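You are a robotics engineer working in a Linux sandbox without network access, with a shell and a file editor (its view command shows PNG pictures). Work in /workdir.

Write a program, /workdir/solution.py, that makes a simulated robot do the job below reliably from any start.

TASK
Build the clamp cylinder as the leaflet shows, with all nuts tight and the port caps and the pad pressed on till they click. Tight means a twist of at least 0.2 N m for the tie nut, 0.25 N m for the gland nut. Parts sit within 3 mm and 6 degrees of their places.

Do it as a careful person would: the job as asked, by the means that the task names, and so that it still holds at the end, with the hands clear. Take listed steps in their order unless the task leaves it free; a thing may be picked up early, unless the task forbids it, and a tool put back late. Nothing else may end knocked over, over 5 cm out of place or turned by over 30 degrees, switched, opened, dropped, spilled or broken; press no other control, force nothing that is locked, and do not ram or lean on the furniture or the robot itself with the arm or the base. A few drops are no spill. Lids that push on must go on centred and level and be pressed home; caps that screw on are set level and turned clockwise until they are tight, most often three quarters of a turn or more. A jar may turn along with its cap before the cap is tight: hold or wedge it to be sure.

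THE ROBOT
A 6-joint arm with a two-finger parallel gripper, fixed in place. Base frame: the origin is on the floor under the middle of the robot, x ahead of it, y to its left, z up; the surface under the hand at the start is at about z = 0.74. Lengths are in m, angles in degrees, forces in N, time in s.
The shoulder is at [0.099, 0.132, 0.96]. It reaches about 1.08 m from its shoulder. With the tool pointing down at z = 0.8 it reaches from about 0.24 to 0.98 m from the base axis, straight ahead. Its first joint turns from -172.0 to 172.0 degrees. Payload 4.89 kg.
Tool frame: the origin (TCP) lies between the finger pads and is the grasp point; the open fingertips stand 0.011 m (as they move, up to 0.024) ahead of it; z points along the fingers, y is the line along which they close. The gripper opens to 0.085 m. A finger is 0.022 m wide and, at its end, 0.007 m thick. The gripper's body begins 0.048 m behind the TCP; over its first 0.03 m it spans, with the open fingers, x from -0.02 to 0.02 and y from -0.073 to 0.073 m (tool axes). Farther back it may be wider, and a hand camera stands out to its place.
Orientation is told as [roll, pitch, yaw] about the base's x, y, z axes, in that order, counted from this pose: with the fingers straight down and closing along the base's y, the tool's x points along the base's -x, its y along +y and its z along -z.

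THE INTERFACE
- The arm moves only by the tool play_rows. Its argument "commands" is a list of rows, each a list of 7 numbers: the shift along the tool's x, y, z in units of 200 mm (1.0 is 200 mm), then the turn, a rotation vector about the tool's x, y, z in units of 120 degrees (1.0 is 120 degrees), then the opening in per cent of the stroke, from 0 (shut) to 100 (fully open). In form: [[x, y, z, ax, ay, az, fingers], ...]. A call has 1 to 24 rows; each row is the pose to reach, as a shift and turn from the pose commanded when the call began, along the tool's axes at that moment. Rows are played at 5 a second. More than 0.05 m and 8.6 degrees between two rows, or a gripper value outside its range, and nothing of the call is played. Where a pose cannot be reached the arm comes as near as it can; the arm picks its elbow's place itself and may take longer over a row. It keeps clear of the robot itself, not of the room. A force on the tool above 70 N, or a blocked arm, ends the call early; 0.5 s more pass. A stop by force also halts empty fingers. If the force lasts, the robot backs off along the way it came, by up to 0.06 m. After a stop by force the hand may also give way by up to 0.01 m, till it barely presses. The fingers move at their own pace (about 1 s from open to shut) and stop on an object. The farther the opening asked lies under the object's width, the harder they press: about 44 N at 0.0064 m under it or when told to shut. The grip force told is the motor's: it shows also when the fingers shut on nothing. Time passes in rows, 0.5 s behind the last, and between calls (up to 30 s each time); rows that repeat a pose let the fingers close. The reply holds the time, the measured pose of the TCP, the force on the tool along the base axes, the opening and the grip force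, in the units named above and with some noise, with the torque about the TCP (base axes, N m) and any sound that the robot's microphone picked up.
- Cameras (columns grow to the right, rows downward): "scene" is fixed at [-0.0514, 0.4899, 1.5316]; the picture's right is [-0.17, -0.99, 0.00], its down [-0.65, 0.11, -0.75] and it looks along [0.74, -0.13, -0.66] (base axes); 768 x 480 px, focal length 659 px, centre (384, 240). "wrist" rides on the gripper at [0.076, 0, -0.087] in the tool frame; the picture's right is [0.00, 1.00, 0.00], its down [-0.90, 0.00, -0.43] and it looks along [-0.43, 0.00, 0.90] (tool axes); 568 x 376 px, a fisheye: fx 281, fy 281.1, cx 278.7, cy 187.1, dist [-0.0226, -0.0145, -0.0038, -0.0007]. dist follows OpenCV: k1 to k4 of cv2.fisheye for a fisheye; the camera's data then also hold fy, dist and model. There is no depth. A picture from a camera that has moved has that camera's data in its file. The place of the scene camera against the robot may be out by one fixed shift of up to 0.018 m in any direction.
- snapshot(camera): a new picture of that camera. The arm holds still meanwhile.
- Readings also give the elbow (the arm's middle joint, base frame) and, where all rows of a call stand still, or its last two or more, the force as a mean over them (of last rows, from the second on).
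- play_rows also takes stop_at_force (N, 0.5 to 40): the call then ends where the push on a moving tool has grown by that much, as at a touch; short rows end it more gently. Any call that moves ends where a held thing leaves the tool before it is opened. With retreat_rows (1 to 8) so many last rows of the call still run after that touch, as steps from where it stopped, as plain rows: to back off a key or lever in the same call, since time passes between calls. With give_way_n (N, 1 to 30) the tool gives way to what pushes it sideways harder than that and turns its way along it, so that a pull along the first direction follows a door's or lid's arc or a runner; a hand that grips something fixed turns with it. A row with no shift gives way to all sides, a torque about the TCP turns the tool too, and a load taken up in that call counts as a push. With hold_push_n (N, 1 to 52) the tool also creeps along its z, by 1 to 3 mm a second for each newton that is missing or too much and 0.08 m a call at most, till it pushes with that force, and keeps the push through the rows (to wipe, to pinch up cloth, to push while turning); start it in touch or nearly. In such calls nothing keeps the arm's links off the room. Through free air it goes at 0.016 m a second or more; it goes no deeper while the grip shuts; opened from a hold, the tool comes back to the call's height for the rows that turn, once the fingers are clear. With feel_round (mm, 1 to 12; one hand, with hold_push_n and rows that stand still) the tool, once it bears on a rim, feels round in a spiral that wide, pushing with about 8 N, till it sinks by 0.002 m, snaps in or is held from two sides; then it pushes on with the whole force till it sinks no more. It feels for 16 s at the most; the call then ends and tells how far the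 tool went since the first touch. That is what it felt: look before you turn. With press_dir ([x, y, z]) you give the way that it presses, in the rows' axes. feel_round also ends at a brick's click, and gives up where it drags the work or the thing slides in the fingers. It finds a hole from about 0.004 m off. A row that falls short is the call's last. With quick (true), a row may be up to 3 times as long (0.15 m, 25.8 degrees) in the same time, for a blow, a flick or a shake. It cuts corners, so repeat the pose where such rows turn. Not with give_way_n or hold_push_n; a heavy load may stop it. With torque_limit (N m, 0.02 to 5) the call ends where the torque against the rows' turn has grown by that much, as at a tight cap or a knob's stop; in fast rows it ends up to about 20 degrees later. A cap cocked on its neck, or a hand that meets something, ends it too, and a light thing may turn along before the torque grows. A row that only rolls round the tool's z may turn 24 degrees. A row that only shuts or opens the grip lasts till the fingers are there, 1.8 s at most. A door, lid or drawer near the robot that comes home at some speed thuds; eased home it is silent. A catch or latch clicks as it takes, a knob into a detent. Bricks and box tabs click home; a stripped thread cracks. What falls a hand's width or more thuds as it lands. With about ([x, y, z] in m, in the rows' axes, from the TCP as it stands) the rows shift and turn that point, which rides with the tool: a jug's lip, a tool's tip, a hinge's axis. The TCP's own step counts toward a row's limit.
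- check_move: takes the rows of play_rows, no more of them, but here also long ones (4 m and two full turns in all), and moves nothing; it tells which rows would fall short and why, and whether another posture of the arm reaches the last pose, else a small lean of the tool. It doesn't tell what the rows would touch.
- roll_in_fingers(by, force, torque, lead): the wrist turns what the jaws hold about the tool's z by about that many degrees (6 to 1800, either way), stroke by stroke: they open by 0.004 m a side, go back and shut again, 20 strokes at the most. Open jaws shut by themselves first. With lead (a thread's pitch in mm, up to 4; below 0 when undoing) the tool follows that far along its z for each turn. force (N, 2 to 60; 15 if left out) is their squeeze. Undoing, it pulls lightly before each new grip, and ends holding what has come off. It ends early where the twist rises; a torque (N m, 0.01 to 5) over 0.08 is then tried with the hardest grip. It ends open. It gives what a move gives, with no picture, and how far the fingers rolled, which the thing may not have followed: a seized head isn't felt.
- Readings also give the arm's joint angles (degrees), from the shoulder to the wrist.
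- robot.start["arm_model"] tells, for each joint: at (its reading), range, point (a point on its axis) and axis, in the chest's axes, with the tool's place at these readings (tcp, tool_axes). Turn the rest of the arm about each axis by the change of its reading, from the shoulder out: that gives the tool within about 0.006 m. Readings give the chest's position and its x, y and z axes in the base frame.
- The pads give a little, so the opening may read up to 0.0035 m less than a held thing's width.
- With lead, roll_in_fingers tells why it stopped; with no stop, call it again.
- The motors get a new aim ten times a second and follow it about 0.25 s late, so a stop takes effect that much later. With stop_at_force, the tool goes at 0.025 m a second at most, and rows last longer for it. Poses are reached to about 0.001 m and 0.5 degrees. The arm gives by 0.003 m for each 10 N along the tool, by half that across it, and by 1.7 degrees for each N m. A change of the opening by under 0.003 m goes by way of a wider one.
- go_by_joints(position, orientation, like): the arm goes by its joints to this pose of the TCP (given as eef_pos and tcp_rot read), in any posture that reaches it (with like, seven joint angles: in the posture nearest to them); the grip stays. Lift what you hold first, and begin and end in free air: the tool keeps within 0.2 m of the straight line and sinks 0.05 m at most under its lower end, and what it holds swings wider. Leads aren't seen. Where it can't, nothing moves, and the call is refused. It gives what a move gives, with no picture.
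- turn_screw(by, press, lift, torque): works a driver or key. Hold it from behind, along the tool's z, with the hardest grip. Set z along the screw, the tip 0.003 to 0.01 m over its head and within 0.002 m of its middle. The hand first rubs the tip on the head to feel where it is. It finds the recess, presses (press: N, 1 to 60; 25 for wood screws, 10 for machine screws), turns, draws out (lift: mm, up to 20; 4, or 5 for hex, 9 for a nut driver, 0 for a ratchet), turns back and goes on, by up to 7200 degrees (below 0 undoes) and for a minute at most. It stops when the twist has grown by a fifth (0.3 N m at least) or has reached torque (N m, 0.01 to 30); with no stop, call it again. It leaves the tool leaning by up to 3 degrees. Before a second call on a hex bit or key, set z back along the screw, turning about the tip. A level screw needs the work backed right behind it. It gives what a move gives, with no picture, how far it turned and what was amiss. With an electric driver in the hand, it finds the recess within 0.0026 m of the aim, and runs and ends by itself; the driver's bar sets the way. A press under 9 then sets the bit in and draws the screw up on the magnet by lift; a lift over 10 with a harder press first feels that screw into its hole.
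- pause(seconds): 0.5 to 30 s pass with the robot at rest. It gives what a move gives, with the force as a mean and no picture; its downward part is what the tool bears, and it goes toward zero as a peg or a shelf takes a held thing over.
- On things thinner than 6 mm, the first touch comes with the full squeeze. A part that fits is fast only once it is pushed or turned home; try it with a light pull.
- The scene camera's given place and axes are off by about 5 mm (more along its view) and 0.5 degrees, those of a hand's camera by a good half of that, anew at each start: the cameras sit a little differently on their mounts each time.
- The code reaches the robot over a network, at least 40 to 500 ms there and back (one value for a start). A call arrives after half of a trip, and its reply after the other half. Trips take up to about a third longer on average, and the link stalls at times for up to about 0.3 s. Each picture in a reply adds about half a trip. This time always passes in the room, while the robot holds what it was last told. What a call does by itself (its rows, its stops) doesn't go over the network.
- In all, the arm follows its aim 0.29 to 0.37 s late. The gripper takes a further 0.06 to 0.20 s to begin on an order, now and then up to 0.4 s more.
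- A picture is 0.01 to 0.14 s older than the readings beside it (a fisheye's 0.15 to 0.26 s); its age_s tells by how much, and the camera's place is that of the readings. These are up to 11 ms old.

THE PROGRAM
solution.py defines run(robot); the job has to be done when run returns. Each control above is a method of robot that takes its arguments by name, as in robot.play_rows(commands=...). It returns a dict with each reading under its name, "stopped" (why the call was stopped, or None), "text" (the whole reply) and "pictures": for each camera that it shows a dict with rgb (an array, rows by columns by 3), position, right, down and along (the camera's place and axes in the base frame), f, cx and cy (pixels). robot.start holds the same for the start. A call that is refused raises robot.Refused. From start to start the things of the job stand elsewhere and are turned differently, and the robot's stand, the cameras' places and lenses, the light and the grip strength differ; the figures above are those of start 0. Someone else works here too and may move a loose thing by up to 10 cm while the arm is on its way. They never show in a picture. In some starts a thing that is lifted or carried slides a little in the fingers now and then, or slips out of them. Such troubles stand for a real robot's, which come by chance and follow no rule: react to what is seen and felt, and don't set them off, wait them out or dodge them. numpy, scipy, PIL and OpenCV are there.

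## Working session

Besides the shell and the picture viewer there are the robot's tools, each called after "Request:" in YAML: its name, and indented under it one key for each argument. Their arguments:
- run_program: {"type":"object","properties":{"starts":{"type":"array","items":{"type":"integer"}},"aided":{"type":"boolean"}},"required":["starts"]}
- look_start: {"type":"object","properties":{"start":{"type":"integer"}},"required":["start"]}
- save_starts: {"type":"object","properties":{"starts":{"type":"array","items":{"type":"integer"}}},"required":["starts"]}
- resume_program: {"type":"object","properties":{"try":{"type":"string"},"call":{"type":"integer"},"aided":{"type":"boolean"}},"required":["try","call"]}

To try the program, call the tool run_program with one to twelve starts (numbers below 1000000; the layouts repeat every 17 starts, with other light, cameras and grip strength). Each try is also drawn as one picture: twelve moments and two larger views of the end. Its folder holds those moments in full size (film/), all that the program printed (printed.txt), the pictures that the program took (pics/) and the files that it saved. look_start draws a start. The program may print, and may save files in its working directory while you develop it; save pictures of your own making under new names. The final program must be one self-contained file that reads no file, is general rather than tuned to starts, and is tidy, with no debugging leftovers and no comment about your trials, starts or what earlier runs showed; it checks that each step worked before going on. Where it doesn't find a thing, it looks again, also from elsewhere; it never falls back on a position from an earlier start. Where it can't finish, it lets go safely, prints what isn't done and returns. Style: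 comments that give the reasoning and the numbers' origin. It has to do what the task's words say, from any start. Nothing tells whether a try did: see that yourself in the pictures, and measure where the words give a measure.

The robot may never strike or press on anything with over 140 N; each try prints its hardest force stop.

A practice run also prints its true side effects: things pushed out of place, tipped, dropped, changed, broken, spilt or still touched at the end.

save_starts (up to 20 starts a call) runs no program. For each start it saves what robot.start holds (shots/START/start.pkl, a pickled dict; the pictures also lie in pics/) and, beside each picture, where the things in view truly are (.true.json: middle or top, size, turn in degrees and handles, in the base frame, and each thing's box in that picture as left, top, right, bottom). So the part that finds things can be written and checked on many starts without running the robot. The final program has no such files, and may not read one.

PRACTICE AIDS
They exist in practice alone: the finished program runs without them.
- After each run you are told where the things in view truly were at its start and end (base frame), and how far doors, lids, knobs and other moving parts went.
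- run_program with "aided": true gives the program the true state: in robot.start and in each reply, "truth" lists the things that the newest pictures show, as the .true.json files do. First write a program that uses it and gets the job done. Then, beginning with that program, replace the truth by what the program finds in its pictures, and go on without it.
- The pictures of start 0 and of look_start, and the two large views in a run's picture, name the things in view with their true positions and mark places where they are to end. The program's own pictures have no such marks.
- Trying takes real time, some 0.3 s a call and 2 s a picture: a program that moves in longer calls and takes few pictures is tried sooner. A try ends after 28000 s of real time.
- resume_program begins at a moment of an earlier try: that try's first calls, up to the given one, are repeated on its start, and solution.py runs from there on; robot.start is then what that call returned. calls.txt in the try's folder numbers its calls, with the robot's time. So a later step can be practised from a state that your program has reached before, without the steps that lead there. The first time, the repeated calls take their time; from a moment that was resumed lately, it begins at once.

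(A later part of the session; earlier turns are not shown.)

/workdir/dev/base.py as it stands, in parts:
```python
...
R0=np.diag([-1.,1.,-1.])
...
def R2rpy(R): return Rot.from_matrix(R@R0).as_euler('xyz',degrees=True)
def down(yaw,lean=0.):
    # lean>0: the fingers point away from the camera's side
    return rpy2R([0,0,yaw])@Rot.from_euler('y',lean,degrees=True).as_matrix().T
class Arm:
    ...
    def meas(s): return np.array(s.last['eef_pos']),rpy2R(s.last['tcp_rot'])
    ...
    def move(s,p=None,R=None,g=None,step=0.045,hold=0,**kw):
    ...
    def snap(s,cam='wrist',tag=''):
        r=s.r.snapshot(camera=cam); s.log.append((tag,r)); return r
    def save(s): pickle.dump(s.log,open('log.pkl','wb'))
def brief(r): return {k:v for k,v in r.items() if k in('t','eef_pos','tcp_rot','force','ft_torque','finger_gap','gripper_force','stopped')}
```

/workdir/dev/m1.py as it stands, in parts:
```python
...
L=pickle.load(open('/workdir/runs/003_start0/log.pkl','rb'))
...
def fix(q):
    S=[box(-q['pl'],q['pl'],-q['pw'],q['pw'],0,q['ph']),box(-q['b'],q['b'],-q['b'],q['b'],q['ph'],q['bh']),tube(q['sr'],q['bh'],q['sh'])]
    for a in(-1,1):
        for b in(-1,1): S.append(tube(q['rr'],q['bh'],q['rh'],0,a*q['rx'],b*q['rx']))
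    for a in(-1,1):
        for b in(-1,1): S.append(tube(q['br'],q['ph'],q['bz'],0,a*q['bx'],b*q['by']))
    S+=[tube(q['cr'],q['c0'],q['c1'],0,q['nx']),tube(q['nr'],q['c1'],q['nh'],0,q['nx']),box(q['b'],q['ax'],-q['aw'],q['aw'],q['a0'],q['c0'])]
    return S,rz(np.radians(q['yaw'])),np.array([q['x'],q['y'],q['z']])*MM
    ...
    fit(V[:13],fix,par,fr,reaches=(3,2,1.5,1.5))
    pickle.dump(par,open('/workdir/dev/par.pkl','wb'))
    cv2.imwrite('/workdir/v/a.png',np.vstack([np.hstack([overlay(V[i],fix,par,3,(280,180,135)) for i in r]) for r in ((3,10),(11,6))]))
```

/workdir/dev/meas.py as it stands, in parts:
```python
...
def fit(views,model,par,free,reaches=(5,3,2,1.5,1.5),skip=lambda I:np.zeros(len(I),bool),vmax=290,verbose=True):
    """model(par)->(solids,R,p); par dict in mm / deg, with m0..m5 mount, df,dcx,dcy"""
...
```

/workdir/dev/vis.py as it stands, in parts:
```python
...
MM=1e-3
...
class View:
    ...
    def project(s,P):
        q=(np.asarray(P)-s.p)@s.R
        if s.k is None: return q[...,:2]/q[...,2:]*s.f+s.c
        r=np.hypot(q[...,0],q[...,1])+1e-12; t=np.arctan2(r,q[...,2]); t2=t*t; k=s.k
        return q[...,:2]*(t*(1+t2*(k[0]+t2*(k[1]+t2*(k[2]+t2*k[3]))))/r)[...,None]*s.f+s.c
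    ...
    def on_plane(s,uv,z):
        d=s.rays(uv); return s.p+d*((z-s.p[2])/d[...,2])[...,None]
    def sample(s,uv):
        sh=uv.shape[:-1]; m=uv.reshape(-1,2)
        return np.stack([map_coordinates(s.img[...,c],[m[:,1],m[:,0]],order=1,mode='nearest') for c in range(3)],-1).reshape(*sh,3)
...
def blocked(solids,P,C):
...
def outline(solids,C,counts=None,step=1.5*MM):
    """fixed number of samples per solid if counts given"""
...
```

View /workdir/v/a.png

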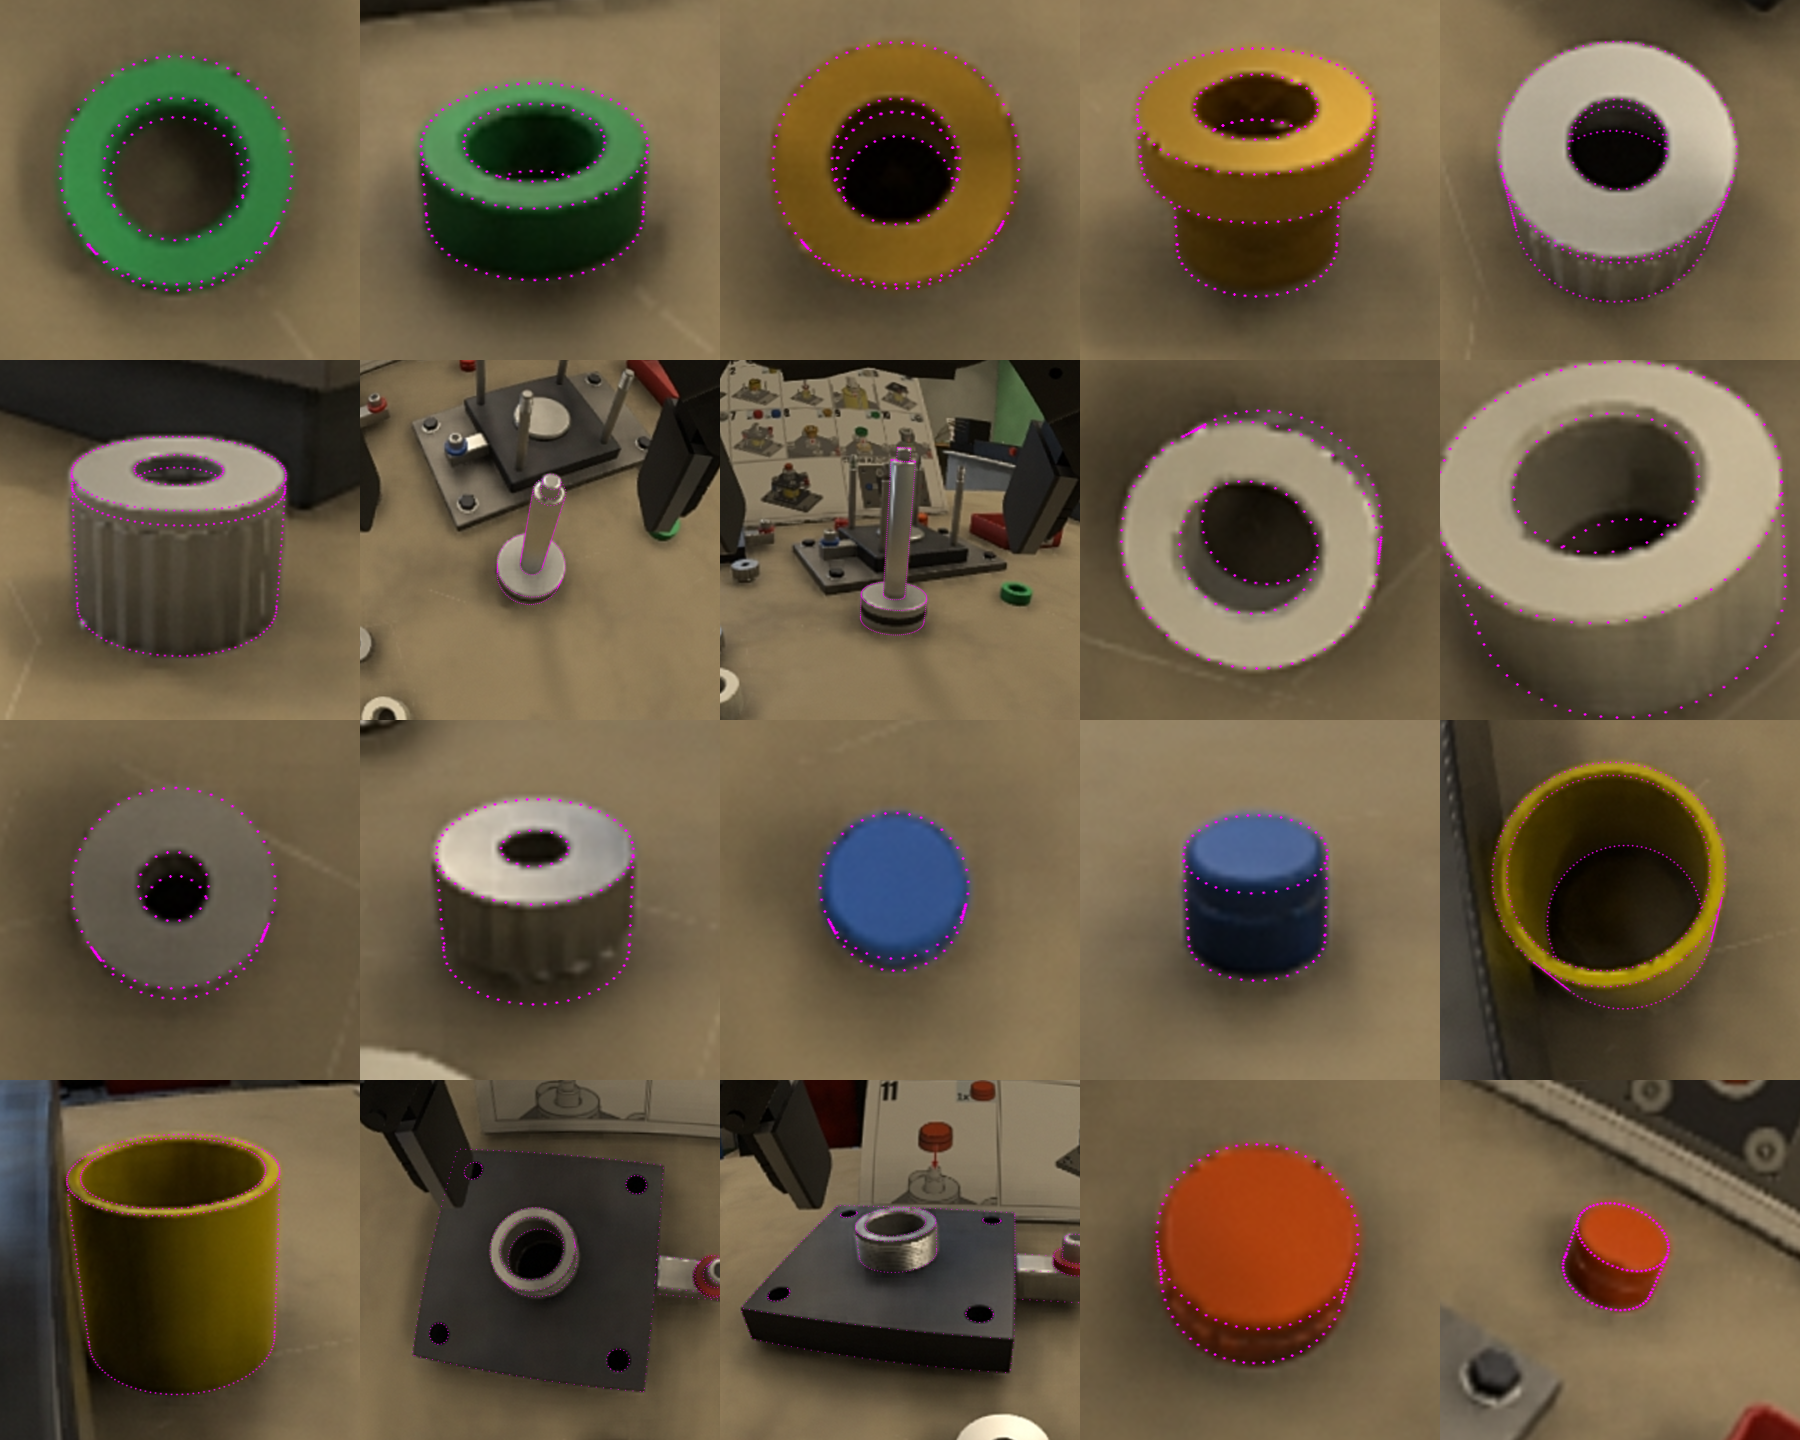

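```bash
cd /workdir; cat > solution.py <<'E'
import sys; sys.path.insert(0,'/workdir/dev')
from base import *
def run(robot):
    a=Arm(robot)
    def cam():
        c=a.snap()['pictures']['wrist']; C=np.array([c['right'],c['down'],c['along']]).T
        t=np.radians(25.5); Rm=np.array([[0,1,0],[-np.cos(t),0,-np.sin(t)],[-np.sin(t),0,np.cos(t)]]).T
        R=C@Rm.T; return np.round(c['position']-R@[.076,0,-.0865],4),np.round(R2rpy(R),2)
    for P,yaw in (([.55,.15,.85],0),([.55,.15,.85],90),([.55,.15,.85],-90),([.70,.1,.82],-90),([.70,.1,.82],30)):
        P=np.array(P); a.move(P,down(yaw),hold=2); print('goal',P,yaw,a.last['eef_pos'],a.last['tcp_rot'],cam())
        for i in range(2):
            a.last=robot.pause(seconds=.5); print('   rest',a.last['eef_pos'],a.last['tcp_rot'])
        print('   ',cam())
        for i in range(2):
            p,R=a.meas(); a.move(a.p+P-p,down(yaw)@R.T@a.R,hold=1); print('   corr',a.last['eef_pos'],a.last['tcp_rot'])
    a.move([.55,.15,.80],down(0))
    for g in (100,70,50,35,20,0):
        a.move([.55,.15,.80],g=g,hold=6); a.snap(tag=g); gap=a.last['finger_gap']
        a.move([.55,.15,.772])
        r=a.move([.55,.15,.742],step=.002,stop_at_force=4); print(g,gap,brief(r))
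        if g==100: print(r['text'])
        r=a.last=robot.pause(seconds=.6); print('     ',r['eef_pos'],r['mean force'])
        if g==100: print(r['text'])
    a.move([.55,.15,.85])
    a.move(g=100,hold=5)
    a.move([.5,.45,1.0],down(20))
    r=robot.snapshot(camera='scene'); a.log.append(('scene',r))
    a.save()
E
```

```text
(no output)
```

Request:
run_program:
  starts: [0]

```text
start 0: the program ran to its end; ended at 89 s after 70 calls; force stops 0; side effects: none; picture: runs/004_start0/film.png
truly, at the start (base frame, m): cylinder barrel middle [0.538, 0.715, 0.767], turned -56.0 degrees; piston rod middle [0.618, 0.312, 0.802], turned 96.0 degrees; stop ring middle [0.48, 0.367, 0.748], turned 134.0 degrees; cylinder head middle [0.678, 0.541, 0.757], turned -50.0 degrees; gland bush middle [0.758, 0.02, 0.752], turned -40.0 degrees; wiper middle [0.699, 0.222, 0.745], turned 161.0 degrees; tie nut middle [0.526, 0.487, 0.748], turned -128.0 degrees; tie nut middle [0.63, 0.458, 0.748], turned -46.0 degrees; tie nut middle [0.945, 0.074, 0.748], turned 120.0 degrees; tie nut middle [0.52, 0.408, 0.748], turned 148.0 degrees; port cap middle [0.479, 0.537, 0.747], turned 31.0 degrees; port cap middle [0.814, 0.447, 0.747], turned 78.0 degrees; gland nut middle [0.945, -0.022, 0.756], turned 70.0 degrees; clamp pad middle [0.887, 0.365, 0.748], turned -18.0 degrees
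truly, at the end (base frame, m): cylinder barrel middle [0.538, 0.715, 0.767], turned -56.0 degrees; piston rod middle [0.618, 0.312, 0.802], turned 96.0 degrees; stop ring middle [0.48, 0.367, 0.748], turned 134.0 degrees; cylinder head middle [0.678, 0.541, 0.757], turned -50.0 degrees; gland bush middle [0.758, 0.02, 0.752], turned -40.0 degrees; wiper middle [0.699, 0.222, 0.745], turned 161.0 degrees; tie nut middle [0.526, 0.487, 0.748], turned -128.0 degrees; tie nut middle [0.63, 0.458, 0.748], turned -46.0 degrees; tie nut middle [0.945, 0.074, 0.748], turned 120.0 degrees; tie nut middle [0.52, 0.408, 0.748], turned 148.0 degrees; port cap middle [0.479, 0.537, 0.747], turned 31.0 degrees; port cap middle [0.814, 0.447, 0.747], turned 78.0 degrees; gland nut middle [0.945, -0.022, 0.756], turned 70.0 degrees; clamp pad middle [0.887, 0.365, 0.748], turned -18.0 degrees
's line, as far along as the tool got", 't': 55.6, 'eef_pos': [0.5501, 0.1499, 0.7591], 'tcp_rot': [0.0, 0.1, 0.1], 'force': [-0.5, 0.5, 0.7], 'ft_torque': [0.03, 0.0, -0.02], 'finger_gap': 0.0594, 'gripper_force': 0.1}
      [0.5501, 0.1498, 0.7591] [0.05, 0.11, 0.37]
STOP stopped in row 8: the force on the tool changed by as much as was asked; the commanded pose now lies on the row's line, as far along as the tool got
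50 0.043 {'stopped': "stopped in row 8: the force on the tool changed by as much as was asked; the commanded pose now lies on the row's line, as far along as the tool got", 't': 62.1, 'eef_pos': [0.5494, 0.15, 0.7622], 'tcp_rot': [0.0, 0.2, 0.1], 'force': [0.1, -0.3, 0.8], 'ft_torque': [-0.01, 0.02, -0.01], 'finger_gap': 0.043, 'gripper_force': 0.0}
      [0.5494, 0.15, 0.7622] [0.22, -0.07, 0.26]
STOP stopped in row 7: the force on the tool changed by as much as was asked; the commanded pose now lies on the row's line, as far along as the tool got
35 0.0296 {'stopped': "stopped in row 7: the force on the tool changed by as much as was asked; the commanded pose now lies on the row's line, as far along as the tool got", 't': 68.3, 'eef_pos': [0.5507, 0.1508, 0.7636], 'tcp_rot': [0.0, 0.2, 0.1], 'force': [-0.3, -0.5, 0.7], 'ft_torque': [0.0, 0.01, -0.03], 'finger_gap': 0.0296, 'gripper_force': 0.0}
      [0.5506, 0.1508, 0.7636] [0.0, -0.05, 0.25]
STOP stopped in row 7: the force on the tool changed by as much as was asked; the commanded pose now lies on the row's line, as far along as the tool got
20 0.0167 {'stopped': "stopped in row 7: the force on the tool changed by as much as was asked; the commanded pose now lies on the row's line, as far along as the tool got", 't': 74.5, 'eef_pos': [0.5499, 0.15, 0.7642], 'tcp_rot': [0.0, 0.2, 0.1], 'force': [-0.6, 0.4, 1.1], 'ft_torque': [-0.01, -0.03, 0.02], 'finger_gap': 0.0167, 'gripper_force': 0.2}
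      [0.5499, 0.15, 0.7642] [0.25, 0.17, 0.45]
STOP stopped in row 7: the force on the tool changed by as much as was asked; the commanded pose now lies on the row's line, as far along as the tool got
0 0.0001 {'stopped': "stopped in row 7: the force on the tool changed by as much as was asked; the commanded pose now lies on the row's line, as far along as the tool got", 't': 80.8, 'eef_pos': [0.5497, 0.1493, 0.7639], 'tcp_rot': [0.0, 0.0, 0.1], 'force': [0.3, 0.2, 1.4], 'ft_torque': [-0.02, 0.02, 0.02], 'finger_gap': 0.0001, 'gripper_force': 35.9}
      [0.5497, 0.1493, 0.7639] [-0.06, 0.13, -0.09]
```

```bash
cd /workdir; grep -v "^chest\|^elbow" runs/004_start0/printed.txt | cut -c1-420
```

```text
goal [0.55 0.15 0.85] 0 [0.5498, 0.1509, 0.8502] [0.0, 0.0, 0.0] (array([0.5501, 0.151 , 0.8501]), array([ 0.06, -0.01,  0.06]))
   rest [0.5498, 0.151, 0.8503] [0.0, 0.0, 0.0]
   rest [0.5498, 0.151, 0.8503] [0.0, 0.0, 0.0]
    (array([0.5501, 0.151 , 0.8501]), array([ 0.05, -0.01,  0.06]))
   corr [0.5508, 0.1497, 0.8502] [0.0, 0.0, 0.0]
   corr [0.5499, 0.15, 0.8493] [0.0, 0.0, 0.0]
goal [0.55 0.15 0.85] 90 [0.5502, 0.1504, 0.8497] [0.1, -0.1, 90.0] (array([0.5505, 0.15  , 0.8496]), array([ 9.000e-02, -1.000e-01,  9.004e+01]))
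   rest [0.5502, 0.1504, 0.8497] [0.1, -0.1, 90.0]
   rest [0.5502, 0.1504, 0.8497] [0.1, -0.1, 90.0]
    (array([0.5505, 0.1501, 0.8496]), array([ 9.000e-02, -1.000e-01,  9.003e+01]))
   corr [0.5498, 0.1495, 0.8504] [0.1, -0.1, 90.0]
   corr [0.5499, 0.1508, 0.8505] [-0.4, 0.0, 90.0]
goal [0.55 0.15 0.85] -90 [0.5501, 0.1497, 0.8506] [-0.2, -0.2, -90.0] (array([0.5505, 0.1503, 0.8502]), array([ -0.25,  -0.09, -89.99]))
   rest [0.5501, 0.1497, 0.8506] [-0.2, -0.2, -90.0]
   rest [0.5501, 0.1497, 0.8506] [-0.2, -0.2, -90.0]
    (array([0.5506, 0.1502, 0.8502]), array([ -0.25,  -0.1 , -89.96]))
   corr [0.5499, 0.1497, 0.8496] [0.4, 0.2, -90.0]
   corr [0.55, 0.1508, 0.8504] [-0.2, -0.2, -90.0]
goal [0.7  0.1  0.82] -90 [0.6996, 0.0998, 0.8192] [-0.2, -0.2, -90.0] (array([0.7002, 0.1003, 0.8191]), array([ -0.23,  -0.11, -89.98]))
   rest [0.6995, 0.0999, 0.8193] [-0.2, -0.2, -90.0]
   rest [0.6995, 0.0999, 0.8193] [-0.2, -0.2, -90.0]
    (array([0.7001, 0.1004, 0.8191]), array([ -0.22,  -0.11, -89.98]))
   corr [0.6993, 0.0999, 0.8204] [0.4, 0.2, -90.0]
   corr [0.7005, 0.0997, 0.8203] [-0.2, -0.2, -90.0]
goal [0.7  0.1  0.82] 30 [0.7005, 0.0999, 0.8205] [0.0, 0.1, 30.0] (array([0.7006, 0.1001, 0.8205]), array([3.000e-02, 6.000e-02, 3.008e+01]))
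   rest [0.7005, 0.0999, 0.8205] [0.0, 0.1, 30.0]
   rest [0.7005, 0.0999, 0.8205] [0.0, 0.1, 30.0]
    (array([0.7006, 0.1001, 0.8205]), array([3.000e-02, 6.000e-02, 3.006e+01]))
   corr [0.6996, 0.0998, 0.8197] [0.0, 0.1, 30.0]
   corr [0.6996, 0.0998, 0.8197] [0.0, 0.1, 30.0]
STOP stopped in row 14: the force on the tool changed by as much as was asked; the commanded pose now lies on the row's line, as far along as the tool got
100 0.0853 {'stopped': "stopped in row 14: the force on the tool changed by as much as was asked; the commanded pose now lies on the row's line, as far along as the tool got", 't': 48.6, 'eef_pos': [0.5501, 0.1497, 0.7507], 'tcp_rot': [0.0, 0.1, 0.1], 'force': [0.5, 0.5, 0.8], 'ft_torque': [0.01, 0.02, -0.02], 'finger_gap': 0.0853, 'gripper_force': 0.3}
t: 48.6
eef_pos: [0.5501, 0.1497, 0.7507]
tcp_rot: [0.0, 0.1, 0.1]
force: [0.5, 0.5, 0.8]
ft_torque: [0.01, 0.02, -0.02]
finger_gap: 0.0853
gripper_force: 0.3
joint angles: [1.8, 28.3, 0.0, 122.1, 150.4, 90.0, 1.7]
joints allow a turn about the tool's z of: [170.0, -170.0]
stopped in row 14: the force on the tool changed by as much as was asked; the commanded pose now lies on the row's line, as far along as the tool got
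      [0.5501, 0.1498, 0.7507] [-0.2, 0.25, 0.09]
t: 49.8
eef_pos: [0.5501, 0.1498, 0.7507]
tcp_rot: [0.0, 0.1, 0.1]
force: [-0.4, 1.0, 0.3]
mean force: [-0.2, 0.25, 0.09]
ft_torque: [0.01, 0.0, 0.01]
finger_gap: 0.0853
gripper_force: 0.0
joint angles: [1.8, 28.3, 0.0, 122.1, 150.3, 90.0, 1.7]
STOP stopped in row 9: the force on the tool changed by as much as was asked; the commanded pose now lies on the row's line, as far along as the tool got
70 0.0594 {'stopped': "stopped in row 9: the force on the tool changed by as much as was asked; the commanded pose now lies on the row's line, as far along as the tool got", 't': 55.6, 'eef_pos': [0.5501, 0.1499, 0.7591], 'tcp_rot': [0.0, 0.1, 0.1], 'force': [-0.5, 0.5, 0.7], 'ft_torque': [0.03, 0.0, -0.02], 'finger_gap': 0.0594, 'gripper_force': 0.1}
      [0.5501, 0.1498, 0.7591] [0.05, 0.11, 0.37]
STOP stopped in row 8: the force on the tool changed by as much as was asked; the commanded pose now lies on the row's line, as far along as the tool got
50 0.043 {'stopped': "stopped in row 8: the force on the tool changed by as much as was asked; the commanded pose now lies on the row's line, as far along as the tool got", 't': 62.1, 'eef_pos': [0.5494, 0.15, 0.7622], 'tcp_rot': [0.0, 0.2, 0.1], 'force': [0.1, -0.3, 0.8], 'ft_torque': [-0.01, 0.02, -0.01], 'finger_gap': 0.043, 'gripper_force': 0.0}
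      [0.5494, 0.15, 0.7622] [0.22, -0.07, 0.26]
STOP stopped in row 7: the force on the tool changed by as much as was asked; the commanded pose now lies on the row's line, as far along as the tool got
35 0.0296 {'stopped': "stopped in row 7: the force on the tool changed by as much as was asked; the commanded pose now lies on the row's line, as far along as the tool got", 't': 68.3, 'eef_pos': [0.5507, 0.1508, 0.7636], 'tcp_rot': [0.0, 0.2, 0.1], 'force': [-0.3, -0.5, 0.7], 'ft_torque': [0.0, 0.01, -0.03], 'finger_gap': 0.0296, 'gripper_force': 0.0}
      [0.5506, 0.1508, 0.7636] [0.0, -0.05, 0.25]
STOP stopped in row 7: the force on the tool changed by as much as was asked; the commanded pose now lies on the row's line, as far along as the tool got
20 0.0167 {'stopped': "stopped in row 7: the force on the tool changed by as much as was asked; the commanded pose now lies on the row's line, as far along as the tool got", 't': 74.5, 'eef_pos': [0.5499, 0.15, 0.7642], 'tcp_rot': [0.0, 0.2, 0.1], 'force': [-0.6, 0.4, 1.1], 'ft_torque': [-0.01, -0.03, 0.02], 'finger_gap': 0.0167, 'gripper_force': 0.2}
      [0.5499, 0.15, 0.7642] [0.25, 0.17, 0.45]
STOP stopped in row 7: the force on the tool changed by as much as was asked; the commanded pose now lies on the row's line, as far along as the tool got
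0 0.0001 {'stopped': "stopped in row 7: the force on the tool changed by as much as was asked; the commanded pose now lies on the row's line, as far along as the tool got", 't': 80.8, 'eef_pos': [0.5497, 0.1493, 0.7639], 'tcp_rot': [0.0, 0.0, 0.1], 'force': [0.3, 0.2, 1.4], 'ft_torque': [-0.02, 0.02, 0.02], 'finger_gap': 0.0001, 'gripper_force': 35.9}
      [0.5497, 0.1493, 0.7639] [-0.06, 0.13, -0.09]
```

```bash
cd /workdir; cat > solution.py <<'E'
import sys; sys.path.insert(0,'/workdir/dev')
from base import *
def run(robot):
    a=Arm(robot)
    P=np.array([.7,.15,.85]); a.move(P,down(30),hold=2)
    def pr(t):
        p,R=a.meas(); return '%s %s %s'%(t,np.round(down(30).T@(p-P)*1000,1).tolist(),np.round(Rot.from_matrix(down(30).T@R).as_rotvec(degrees=True),1).tolist())
    print(pr('0'))
    for i in range(3): a.move(); print(pr('still'))
    for k in list(range(1,13))+list(range(11,5,-1)): a.move(P+down(30)@[k*.0002,0,0]); print(pr('x%.1f'%(k*.2)))
    for k in range(1,10): a.move(P,down(30)@Rot.from_euler('y',k*.1,degrees=True).as_matrix()); print(pr('ry%.1f'%(k*.1)))
    for k in range(1,9): a.move(P+[0,0,-k*.005],down(30)); print(pr('z%.1f'%(k*5)))
    for k in range(6): a.move(P+[0,0,.02*(k%2)],down(30),hold=2); print(pr('zz'))
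    for k in range(4): a.move(P+[0,0,.02*(k%2)],down(30),step=.004,stop_at_force=5); print(pr('zs'))
    for k in range(4): a.move(P+down(30)@[.0003*(k+1),0,0],down(30),give_way_n=3); a.p=P+down(30)@[.0003*(k+1),0,0]; a.R=down(30); print(pr('gw'))
E
```

```text
(no output)
```

Request:
run_program:
  starts: [0]
  aided: true

```text
start 0: the program ran to its end; ended at 57 s after 53 calls; force stops 0; side effects: none; picture: runs/005_start0/film.png
truly, at the start (base frame, m): cylinder barrel middle [0.538, 0.715, 0.767], turned -56.0 degrees; piston rod middle [0.618, 0.312, 0.802], turned 96.0 degrees; stop ring middle [0.48, 0.367, 0.748], turned 134.0 degrees; cylinder head middle [0.678, 0.541, 0.757], turned -50.0 degrees; gland bush middle [0.758, 0.02, 0.752], turned -40.0 degrees; wiper middle [0.699, 0.222, 0.745], turned 161.0 degrees; tie nut middle [0.526, 0.487, 0.748], turned -128.0 degrees; tie nut middle [0.63, 0.458, 0.748], turned -46.0 degrees; tie nut middle [0.945, 0.074, 0.748], turned 120.0 degrees; tie nut middle [0.52, 0.408, 0.748], turned 148.0 degrees; port cap middle [0.479, 0.537, 0.747], turned 31.0 degrees; port cap middle [0.814, 0.447, 0.747], turned 78.0 degrees; gland nut middle [0.945, -0.022, 0.756], turned 70.0 degrees; clamp pad middle [0.887, 0.365, 0.748], turned -18.0 degrees
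truly, at the end (base frame, m): cylinder barrel middle [0.538, 0.715, 0.767], turned -56.0 degrees; piston rod middle [0.618, 0.312, 0.802], turned 96.0 degrees; stop ring middle [0.48, 0.367, 0.748], turned 134.0 degrees; cylinder head middle [0.678, 0.541, 0.757], turned -50.0 degrees; gland bush middle [0.758, 0.02, 0.752], turned -40.0 degrees; wiper middle [0.699, 0.222, 0.745], turned 161.0 degrees; tie nut middle [0.526, 0.487, 0.748], turned -128.0 degrees; tie nut middle [0.63, 0.458, 0.748], turned -46.0 degrees; tie nut middle [0.52, 0.408, 0.748], turned 148.0 degrees; port cap middle [0.479, 0.537, 0.747], turned 31.0 degrees; port cap middle [0.814, 0.447, 0.747], turned 78.0 degrees; gland nut middle [0.945, -0.022, 0.756], turned 70.0 degrees; clamp pad middle [0.887, 0.365, 0.748], turned -18.0 degrees; scrap tray middle [0.905, 0.226, 0.754], turned -45.0 degrees; leaflet middle [0.908, 0.554, 0.873], turned -45.0 degrees
0 [-0.2, 1.0, 0.1] [-0.0, 0.1, 0.1]
still [-0.2, 0.8, -0.1] [-0.0, 0.1, 0.1]
still [-0.2, 0.8, -0.1] [-0.0, 0.1, 0.1]
still [-0.2, 0.8, -0.1] [-0.0, 0.1, 0.1]
x0.2 [-0.2, 0.8, -0.1] [-0.0, 0.1, 0.1]
x0.4 [-0.2, 0.8, -0.1] [-0.0, 0.1, 0.1]
x0.6 [0.5, -0.1, -0.4] [-0.0, 0.1, 0.1]
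x0.8 [0.6, -0.0, -0.4] [-0.0, 0.1, 0.1]
x1.0 [1.1, 0.3, -0.1] [-0.0, 0.1, 0.1]
x1.2 [1.2, 0.2, 0.1] [-0.0, 0.1, 0.1]
x1.4 [1.2, 0.2, 0.1] [-0.0, 0.1, 0.1]
x1.6 [1.4, -0.6, -0.1] [-0.0, 0.1, 0.1]
x1.8 [1.3, -0.5, -0.1] [-0.0, 0.1, 0.1]
x2.0 [2.2, 0.1, -0.3] [-0.0, 0.1, 0.1]
x2.2 [2.2, 0.1, -0.3] [-0.0, 0.1, 0.1]
x2.4 [2.2, 0.1, -0.3] [-0.0, 0.1, 0.1]
x2.2 [2.2, 0.1, -0.3] [-0.0, 0.1, 0.1]
x2.0 [2.2, 0.1, -0.3] [-0.0, 0.1, 0.1]
x1.8 [1.7, -0.5, -0.2] [-0.0, 0.1, 0.1]
x1.6 [1.7, -0.5, -0.2] [-0.0, 0.1, 0.1]
x1.4 [1.7, -0.5, -0.2] [-0.0, 0.1, 0.1]
x1.2 [1.7, -0.5, -0.2] [-0.0, 0.1, 0.1]
ry0.1 [0.1, -0.3, -0.2] [-0.0, 0.1, 0.1]
ry0.2 [0.1, -0.4, -0.3] [-0.0, 0.1, 0.1]
ry0.3 [0.1, -0.4, -0.3] [-0.0, 0.1, 0.1]
ry0.4 [0.1, -0.4, -0.3] [-0.0, 0.1, 0.1]
ry0.5 [0.1, -0.4, -0.3] [-0.0, 0.1, 0.1]
ry0.6 [0.1, -0.3, -0.2] [0.1, 0.8, 0.1]
ry0.7 [-0.0, -0.4, -0.3] [0.1, 0.8, 0.1]
ry0.8 [-0.0, -0.4, -0.3] [0.1, 0.8, 0.1]
ry0.9 [-0.0, -0.4, -0.3] [0.1, 0.8, 0.1]
z5.0 [0.0, -0.4, 5.1] [-0.0, 0.1, 0.1]
z10.0 [-0.1, -0.5, 9.8] [-0.0, 0.1, 0.1]
z15.0 [0.1, -0.4, 15.0] [-0.0, 0.1, 0.1]
z20.0 [0.1, -0.3, 19.7] [-0.0, 0.1, 0.1]
z25.0 [0.3, -0.4, 24.8] [-0.0, 0.1, 0.1]
z30.0 [-0.0, -0.1, 29.8] [-0.0, 0.1, 0.1]
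z35.0 [0.2, -0.3, 34.7] [-0.0, 0.1, 0.1]
z40.0 [0.0, -0.4, 40.3] [-0.0, 0.1, 0.1]
zz [0.8, 0.0, 0.2] [-0.0, 0.1, 0.1]
zz [0.8, -0.2, -20.3] [-0.0, 0.1, 0.1]
zz [0.6, 0.1, 0.2] [-0.0, 0.1, 0.1]
zz [0.8, -0.1, -19.6] [-0.0, 0.1, 0.1]
zz [0.6, -0.1, -0.1] [-0.0, 0.1, 0.1]
zz [0.6, -0.1, -20.5] [-0.0, 0.1, 0.1]
zs [0.2, -0.1, 0.1] [-0.0, 0.1, 0.1]
zs [0.3, 0.2, -19.9] [-0.0, 0.1, 0.1]
zs [-0.5, -0.4, -0.9] [-0.0, 0.1, 0.1]
zs [0.2, 0.2, -19.3] [0.1, -0.0, -0.4]
gw [0.4, 0.2, -0.2] [-0.3, -0.3, 0.1]
gw [0.5, 0.4, -0.1] [-0.3, -0.3, 0.1]
gw [0.5, 0.4, -0.1] [-0.3, -0.3, 0.1]
gw [0.5, 0.4, -0.1] [-0.3, -0.3, 0.1]
```

```bash
cd /workdir; cat > dev/m4.py <<'E'
from m1 import *
import json
par0=pickle.load(open('/workdir/dev/par.pkl','rb'))
# which pose source is more consistent?
M=[f'm{i}' for i in range(6)]
for mode in (0,1):
    vs=[View(r['pictures']['wrist']) for t,r in L[:13]]
    if mode:
        t=np.radians(25.5); Rm=np.array([[0,1,0],[-np.cos(t),0,-np.sin(t)],[-np.sin(t),0,np.cos(t)]]).T
        for v,(t,r) in zip(vs,L): v.p0=np.array(r['read']['eef_pos'])+v.R0@Rm.T@[.076,0,-.0865]
    par=dict(par0); fit(vs,fix,par,['x','y','z','yaw']+M,reaches=(2,1.5,1.5,1.5))
    e=[]
    for v in vs:
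        q=dict(par); fit([v],fix,q,['x','y','z','yaw'],reaches=(1.5,1.5),verbose=False); e.append([q[k]-par[k] for k in ('x','y','z','yaw')])
    print(mode,np.std(e,0))
def ortho(v,c,half,res,z,yaw=0):
    n=int(2*half/res); g=(np.arange(n)-n/2)*res; X,Y=np.meshgrid(g,-g); P=np.stack([X,Y,0*X],-1)@rz(yaw).T+[c[0],c[1],z]
    uv=v.project(P).astype(np.float32); uv[((P-v.p)@v.R)[...,2]<.05]=-9
    return cv2.remap(v.rgb,uv[...,0],uv[...,1],cv2.INTER_LINEAR)
out=[];F=[]
for i in range(17):
    s=pickle.load(open(f'/workdir/shots/{i}/start.pkl','rb')); v=View(s['pictures']['scene'])
    c=v.on_plane(v.c,.74); im=ortho(v,c,.6,.002,.77).astype(np.float32); g=np.log(im.sum(2)+20)
    yy,xx=np.mgrid[-25:26,-25:26]; r=np.hypot(xx,yy)*2
    k1=(r<20)/(r<20).sum(); m=(r>30)&(r<48); k2=m/m.sum()
    sc=cv2.filter2D(g,-1,k1)-cv2.filter2D(g,-1,k2); best=None
    G=cv2.GaussianBlur(v.img,(0,0),1); gx=cv2.Sobel(G,-1,1,0)/4; gy=cv2.Sobel(G,-1,0,1)/4
    for _ in range(6):
        a,b=np.unravel_index(sc.argmax(),sc.shape); sc[max(0,a-15):a+15,max(0,b-15):b+15]=-9
        x,y=c[0]+(b-300)*.002,c[1]-(a-300)*.002
        for yaw in range(0,360,4):
            q=dict(par0,x=x*1000,y=y*1000,yaw=yaw); S,R,p=fix(q); C=(v.p-p)@R; P,T,I,cn=outline(S,C,step=.004); ok=~blocked(S,P,C); P,T=P[ok]@R.T+p,T[ok]@R.T
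            uv=v.project(P); t=v.project(P+T*1e-4)-uv; t/=np.linalg.norm(t,axis=1)[:,None]; u=np.clip(np.round(uv).astype(int),0,[767,479])
            X,Y=gx[u[:,1],u[:,0]],gy[u[:,1],u[:,0]]; sn=np.linalg.norm(-X*t[:,1:]+Y*t[:,:1],axis=1); st=np.linalg.norm(X*t[:,:1]+Y*t[:,1:],axis=1)
            e=np.mean((sn-st)/(sn+st+10))
            if best is None or e>best[0]: best=(e,q)
    q=best[1]; q.update({k:0 for k in M})
    import meas
    Rf=rz(np.radians(q['yaw'])); pf=np.array([q['x'],q['y'],740])*MM
    blue=lambda s_:(lambda u:(u[2]-u[0]))(v.sample(v.project(pf+Rf@[s_*.076,0,.028])[None])[0])
    if blue(-1)>blue(1): q['yaw']+=180; Rf=rz(np.radians(q['yaw']))
    F.append((pf,Rf)); b=(np.array([.06,0,.74])-pf)@Rf
    print(i,round(best[0],2),pf.round(3),q['yaw']%360,'robot at',b.round(2),'r',np.hypot(*b[:2]).round(2),'axis hit',((c-pf)@Rf).round(2))
    im=ortho(v,pf,.7,.003,.74,np.radians(q['yaw']))[110:400]; out.append(im[:,:,::-1])
pickle.dump(F,open('/workdir/dev/F.pkl','wb'))
big=np.median(out,0).astype(np.uint8); big=cv2.resize(big,None,fx=3,fy=3,interpolation=cv2.INTER_CUBIC)
for i in range(17):
    for t in json.load(open(f'/workdir/shots/{i}/pics/000_scene.true.json'))['things']:
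        p=(np.array(t['centre'])-F[i][0])@F[i][1]; far=np.hypot(t['centre'][0]-.06,t['centre'][1])>.91
        u=(int(700+p[0]*1000),int(700-330-p[1]*1000)); cv2.circle(big,u,int(t['size'][1]*500),(0,0,255) if far else (255,0,0),1); cv2.putText(big,t['name'].split()[-1][:3]+str(i),u,0,.35,(0,0,0))
cv2.imwrite('/workdir/v/a.png',big)
E
cd dev; time python3 m4.py
```

```text
{'x': 742.99, 'y': 346.9, 'z': 739.95, 'yaw': 134.96, 'm0': -1.64, 'm1': 2.42, 'm2': 2.52, 'm3': -0.09, 'm4': 0.02, 'm5': -0.06}
cost 1.1909 med [0.43, 0.41, 0.39, 0.42, 0.41, 0.39, 0.37, 0.39, 0.36, 0.36, 0.39, 0.35, 0.42]
0 [0.12020848 0.14188169 0.36456405 0.04228634]
{'x': 742.38, 'y': 346.73, 'z': 740.12, 'yaw': 134.9, 'm0': -1.6, 'm1': 2.53, 'm2': 2.16, 'm3': -0.01, 'm4': 0.0, 'm5': -0.0}
cost 1.193 med [0.38, 0.42, 0.39, 0.45, 0.4, 0.39, 0.38, 0.36, 0.39, 0.37, 0.39, 0.39, 0.44]
1 [0.15171839 0.16111313 0.37673611 0.04284901]
0 0.06 [1.035 0.787 0.74 ] 136 robot at [0.15 1.24 0.  ] r 1.25 axis hit [-0.16  0.46  0.  ]
1 0.17 [ 1.217 -0.432  0.74 ] 160 robot at [ 1.23 -0.01  0.  ] r 1.23 axis hit [0.44 0.18 0.  ]
2 0.09 [1.063 0.822 0.74 ] 28 robot at [-1.27 -0.26  0.  ] r 1.3 axis hit [-0.54  0.17  0.  ]
3 0.04 [-0.036  0.393  0.74 ] 36 robot at [-0.15 -0.37  0.  ] r 0.4 axis hit [ 0.42 -0.11  0.  ]
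4 0.04 [-0.212  1.303  0.74 ] 328 robot at [ 0.92 -0.96  0.  ] r 1.33 axis hit [ 0.73 -0.25  0.  ]
5 0.05 [0.794 0.925 0.74 ] 244 robot at [ 1.15 -0.25  0.  ] r 1.18 axis hit [ 0.51 -0.3   0.  ]
6 0.03 [-0.062  0.484  0.74 ] 16 robot at [-0.02 -0.5   0.  ] r 0.5 axis hit [0.51 0.06 0.  ]
7 0.06 [0.114 1.1   0.74 ] 152 robot at [-0.47  1.    0.  ] r 1.1 axis hit [-0.4   0.36  0.  ]
8 0.05 [0.601 0.285 0.74 ] 172 robot at [0.5  0.36 0.  ] r 0.61 axis hit [ 0.31 -0.33  0.  ]
9 0.05 [-0.054  0.318  0.74 ] 16 robot at [ 0.02 -0.34  0.  ] r 0.34 axis hit [0.48 0.21 0.  ]
10 0.06 [ 1.025 -0.294  0.74 ] 148 robot at [0.97 0.26 0.  ] r 1.01 axis hit [ 0.53 -0.33  0.  ]
11 0.13 [0.842 1.156 0.74 ] 236 robot at [ 1.4 -0.   0. ] r 1.4 axis hit [ 0.7  -0.12  0.  ]
12 0.05 [0.63  0.206 0.74 ] 352 robot at [-0.54 -0.28  0.  ] r 0.61 axis hit [-0.36  0.28  0.  ]
13 0.06 [0.073 0.985 0.74 ] 88 robot at [-0.98 -0.02  0.  ] r 0.99 axis hit [-0.5 -0.2 -0. ]
14 0.05 [0.747 0.263 0.74 ] 172 robot at [0.64 0.36 0.  ] r 0.74 axis hit [ 0.4  -0.22  0.  ]
15 0.06 [1.091 0.011 0.74 ] 52 robot at [-0.64  0.81  0.  ] r 1.03 axis hit [-0.07  0.64  0.  ]
16 0.04 [0.511 0.209 0.74 ] 92 robot at [-0.19  0.46  0.  ] r 0.5 axis hit [-0.46 -0.18 -0.  ]
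real	1m10.262s
user	1m9.249s
sys	0m0.796s
```

View /workdir/v/a.png

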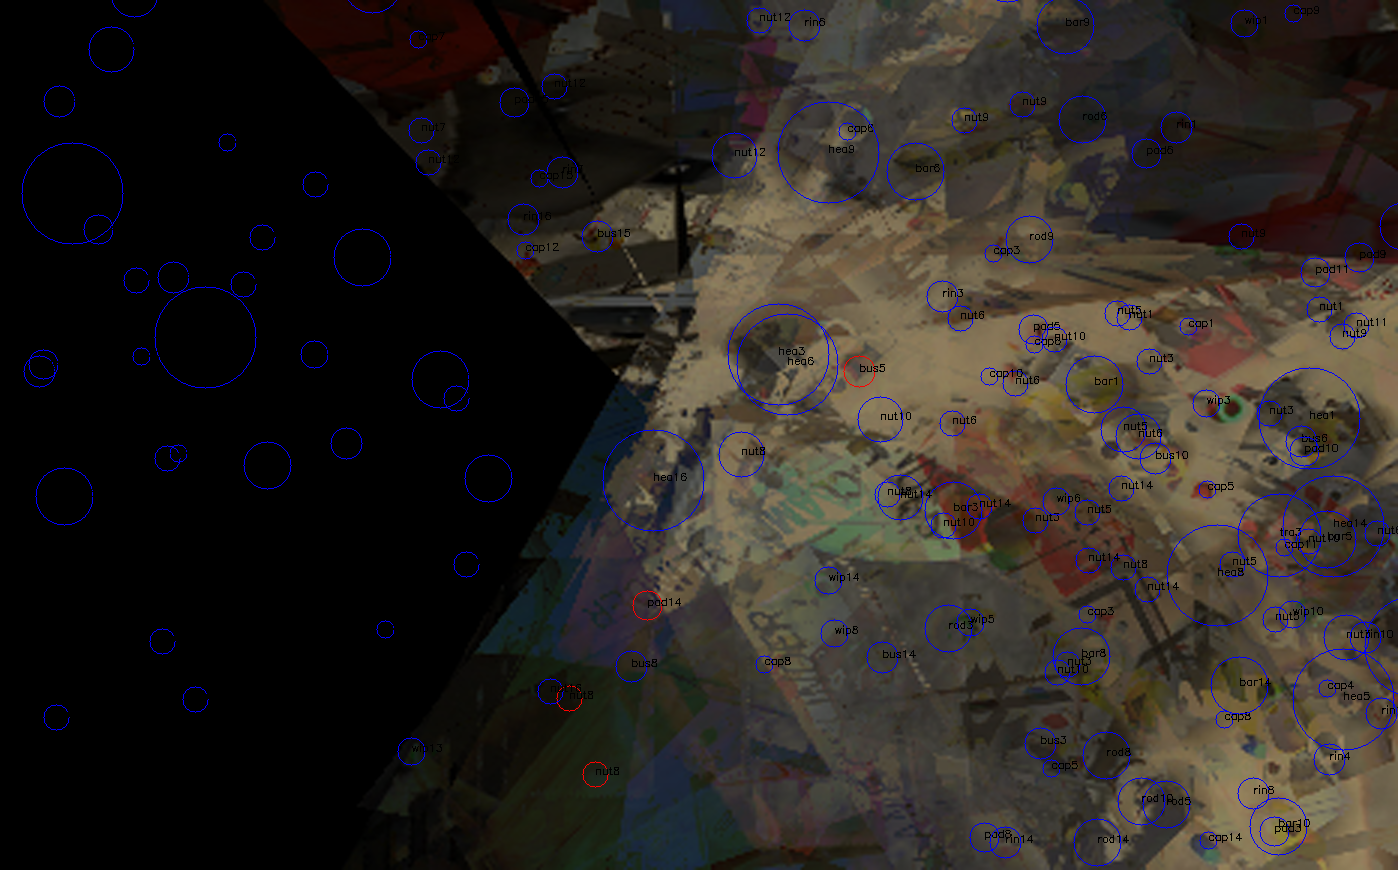

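```bash
cd /workdir; cat > dev/m5.py <<'E'
from meas import *
import json
S={}
for i in range(17):
    s=pickle.load(open(f'/workdir/shots/{i}/start.pkl','rb'))
    for cam in ('scene','wrist'):
        v=View(s['pictures'][cam]); T=json.load(open(f'/workdir/shots/{i}/pics/000_{cam}.true.json'))['things']
        lg=np.log(v.rgb.astype(float)+6); f=np.dstack([lg.mean(2),lg[...,0]-lg[...,1],lg[...,2]-lg[...,1]])
        th=np.arange(0,6.28,.3); circ=np.c_[np.cos(th),np.sin(th),0*th]
        def get(P):
            u=np.round(v.project(P)).astype(int)
            if u.min()<0 or u[:,0].max()>=f.shape[1] or u[:,1].max()>=f.shape[0] or (cam=='wrist' and (u[:,1].max()>220 or abs(u[:,0]-280).max()>240)): return None
            return np.median(f[u[:,1],u[:,0]],0)
        tb=[get(np.r_[t['centre'][:2],.74]+circ*.045) for t in T]; tb=[t for t in tb if t is not None]
        if len(tb)<3: continue
        ref=np.median(tb,0); S.setdefault('ref '+cam,[]).append(ref); S.setdefault('table',[]).extend(np.array(tb)-ref)
        for t in T:
            x0,y0,x1,y1=t['box']
            if x0<0 or y0<0 or x1>=f.shape[1] or y1>=f.shape[0] or (cam=='wrist' and (y1>220 or abs(x0-280)>230)): continue
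            if t['name'] in('cylinder head','piston rod','scrap tray'): continue
            w,h=(x1-x0)//4,(y1-y0)//4; c=np.median(f[y0+h:y1-h+1,x0+w:x1-w+1].reshape(-1,3),0)-ref
            n=t['name']
            if n=='port cap': n+=' red' if c[1]>0 else ' blue'
            S.setdefault(n,[]).append(c)
for k,a in S.items(): print('%-16s'%k,len(a),*[np.percentile(np.array(a)[:,j],[3,50,97]).round(2) for j in range(3)])
L=pickle.load(open('/workdir/runs/004_start0/log.pkl','rb'))
out=[]
for t,r in L:
    if isinstance(t,int):
        v=View(r['pictures']['wrist'],np.array([-1.64e-3,2.42e-3,2.5e-3,0,0,0])); gap={100:85.3,70:59.4,50:43,35:29.6,20:16.7,0:0}[t]
        tip=np.interp(gap,[0,16.7,29.6,43,59.4,85.3],[23.9,24.2,23.6,22.2,19.1,10.7]); h=gap/2
        tt=np.radians(25.5); Rm=np.array([[0,1,0],[-np.cos(tt),0,-np.sin(tt)],[-np.sin(tt),0,np.cos(tt)]]).T; R=v.R0@Rm.T; p=v.p0-R@[.076,0,-.0865]
        im=cv2.resize(np.clip(np.sqrt(v.rgb[:,:,::-1]/255.)*330,0,255).astype(np.uint8),None,fx=1.5,fy=1.5,interpolation=cv2.INTER_CUBIC)
        for sg in (-1,1):
            for w,poly in ((11,[(h,tip),(h+7,tip),(h+7,tip-38),(h,tip-38)]),(14,[(h+7,tip-20),(h+14,tip-22),(h+32,tip-50),(h+26,tip-58),(h+2,tip-46)]),(19.5,[(h+2,tip-42),(h+14,tip-42),(19,-77),(7,-77)]),(14,[(h+32,tip-50),(h+20,tip-50),(54,-80),(68,-80)])):
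                poly=np.array(poly+poly[:1]); Q=np.concatenate([np.linspace(a,b,8) for a,b in zip(poly,poly[1:])])
                for x in (w,-w):
                    uv=v.project(np.c_[np.full(len(Q),x),sg*Q[:,0],Q[:,1]]*MM@R.T+p); cv2.polylines(im,[np.round((uv+.5)*1.5-.5).astype(np.int32)],False,(0,0,255) if x>0 else (255,0,0),1)
        out.append(im[270:])
cv2.imwrite('/workdir/v/a.png',np.vstack([np.hstack(out[k:k+2]) for k in (0,2,4)]))
E
cd dev; time python3 m5.py
```

```text
Traceback (most recent call last):
  File "/workdir/dev/m5.py", line 18, in <module>
    x0,y0,x1,y1=t['box']
                ~^^^^^^^
KeyError: 'box'

real	0m0.804s
user	0m0.779s
sys	0m0.141s
```

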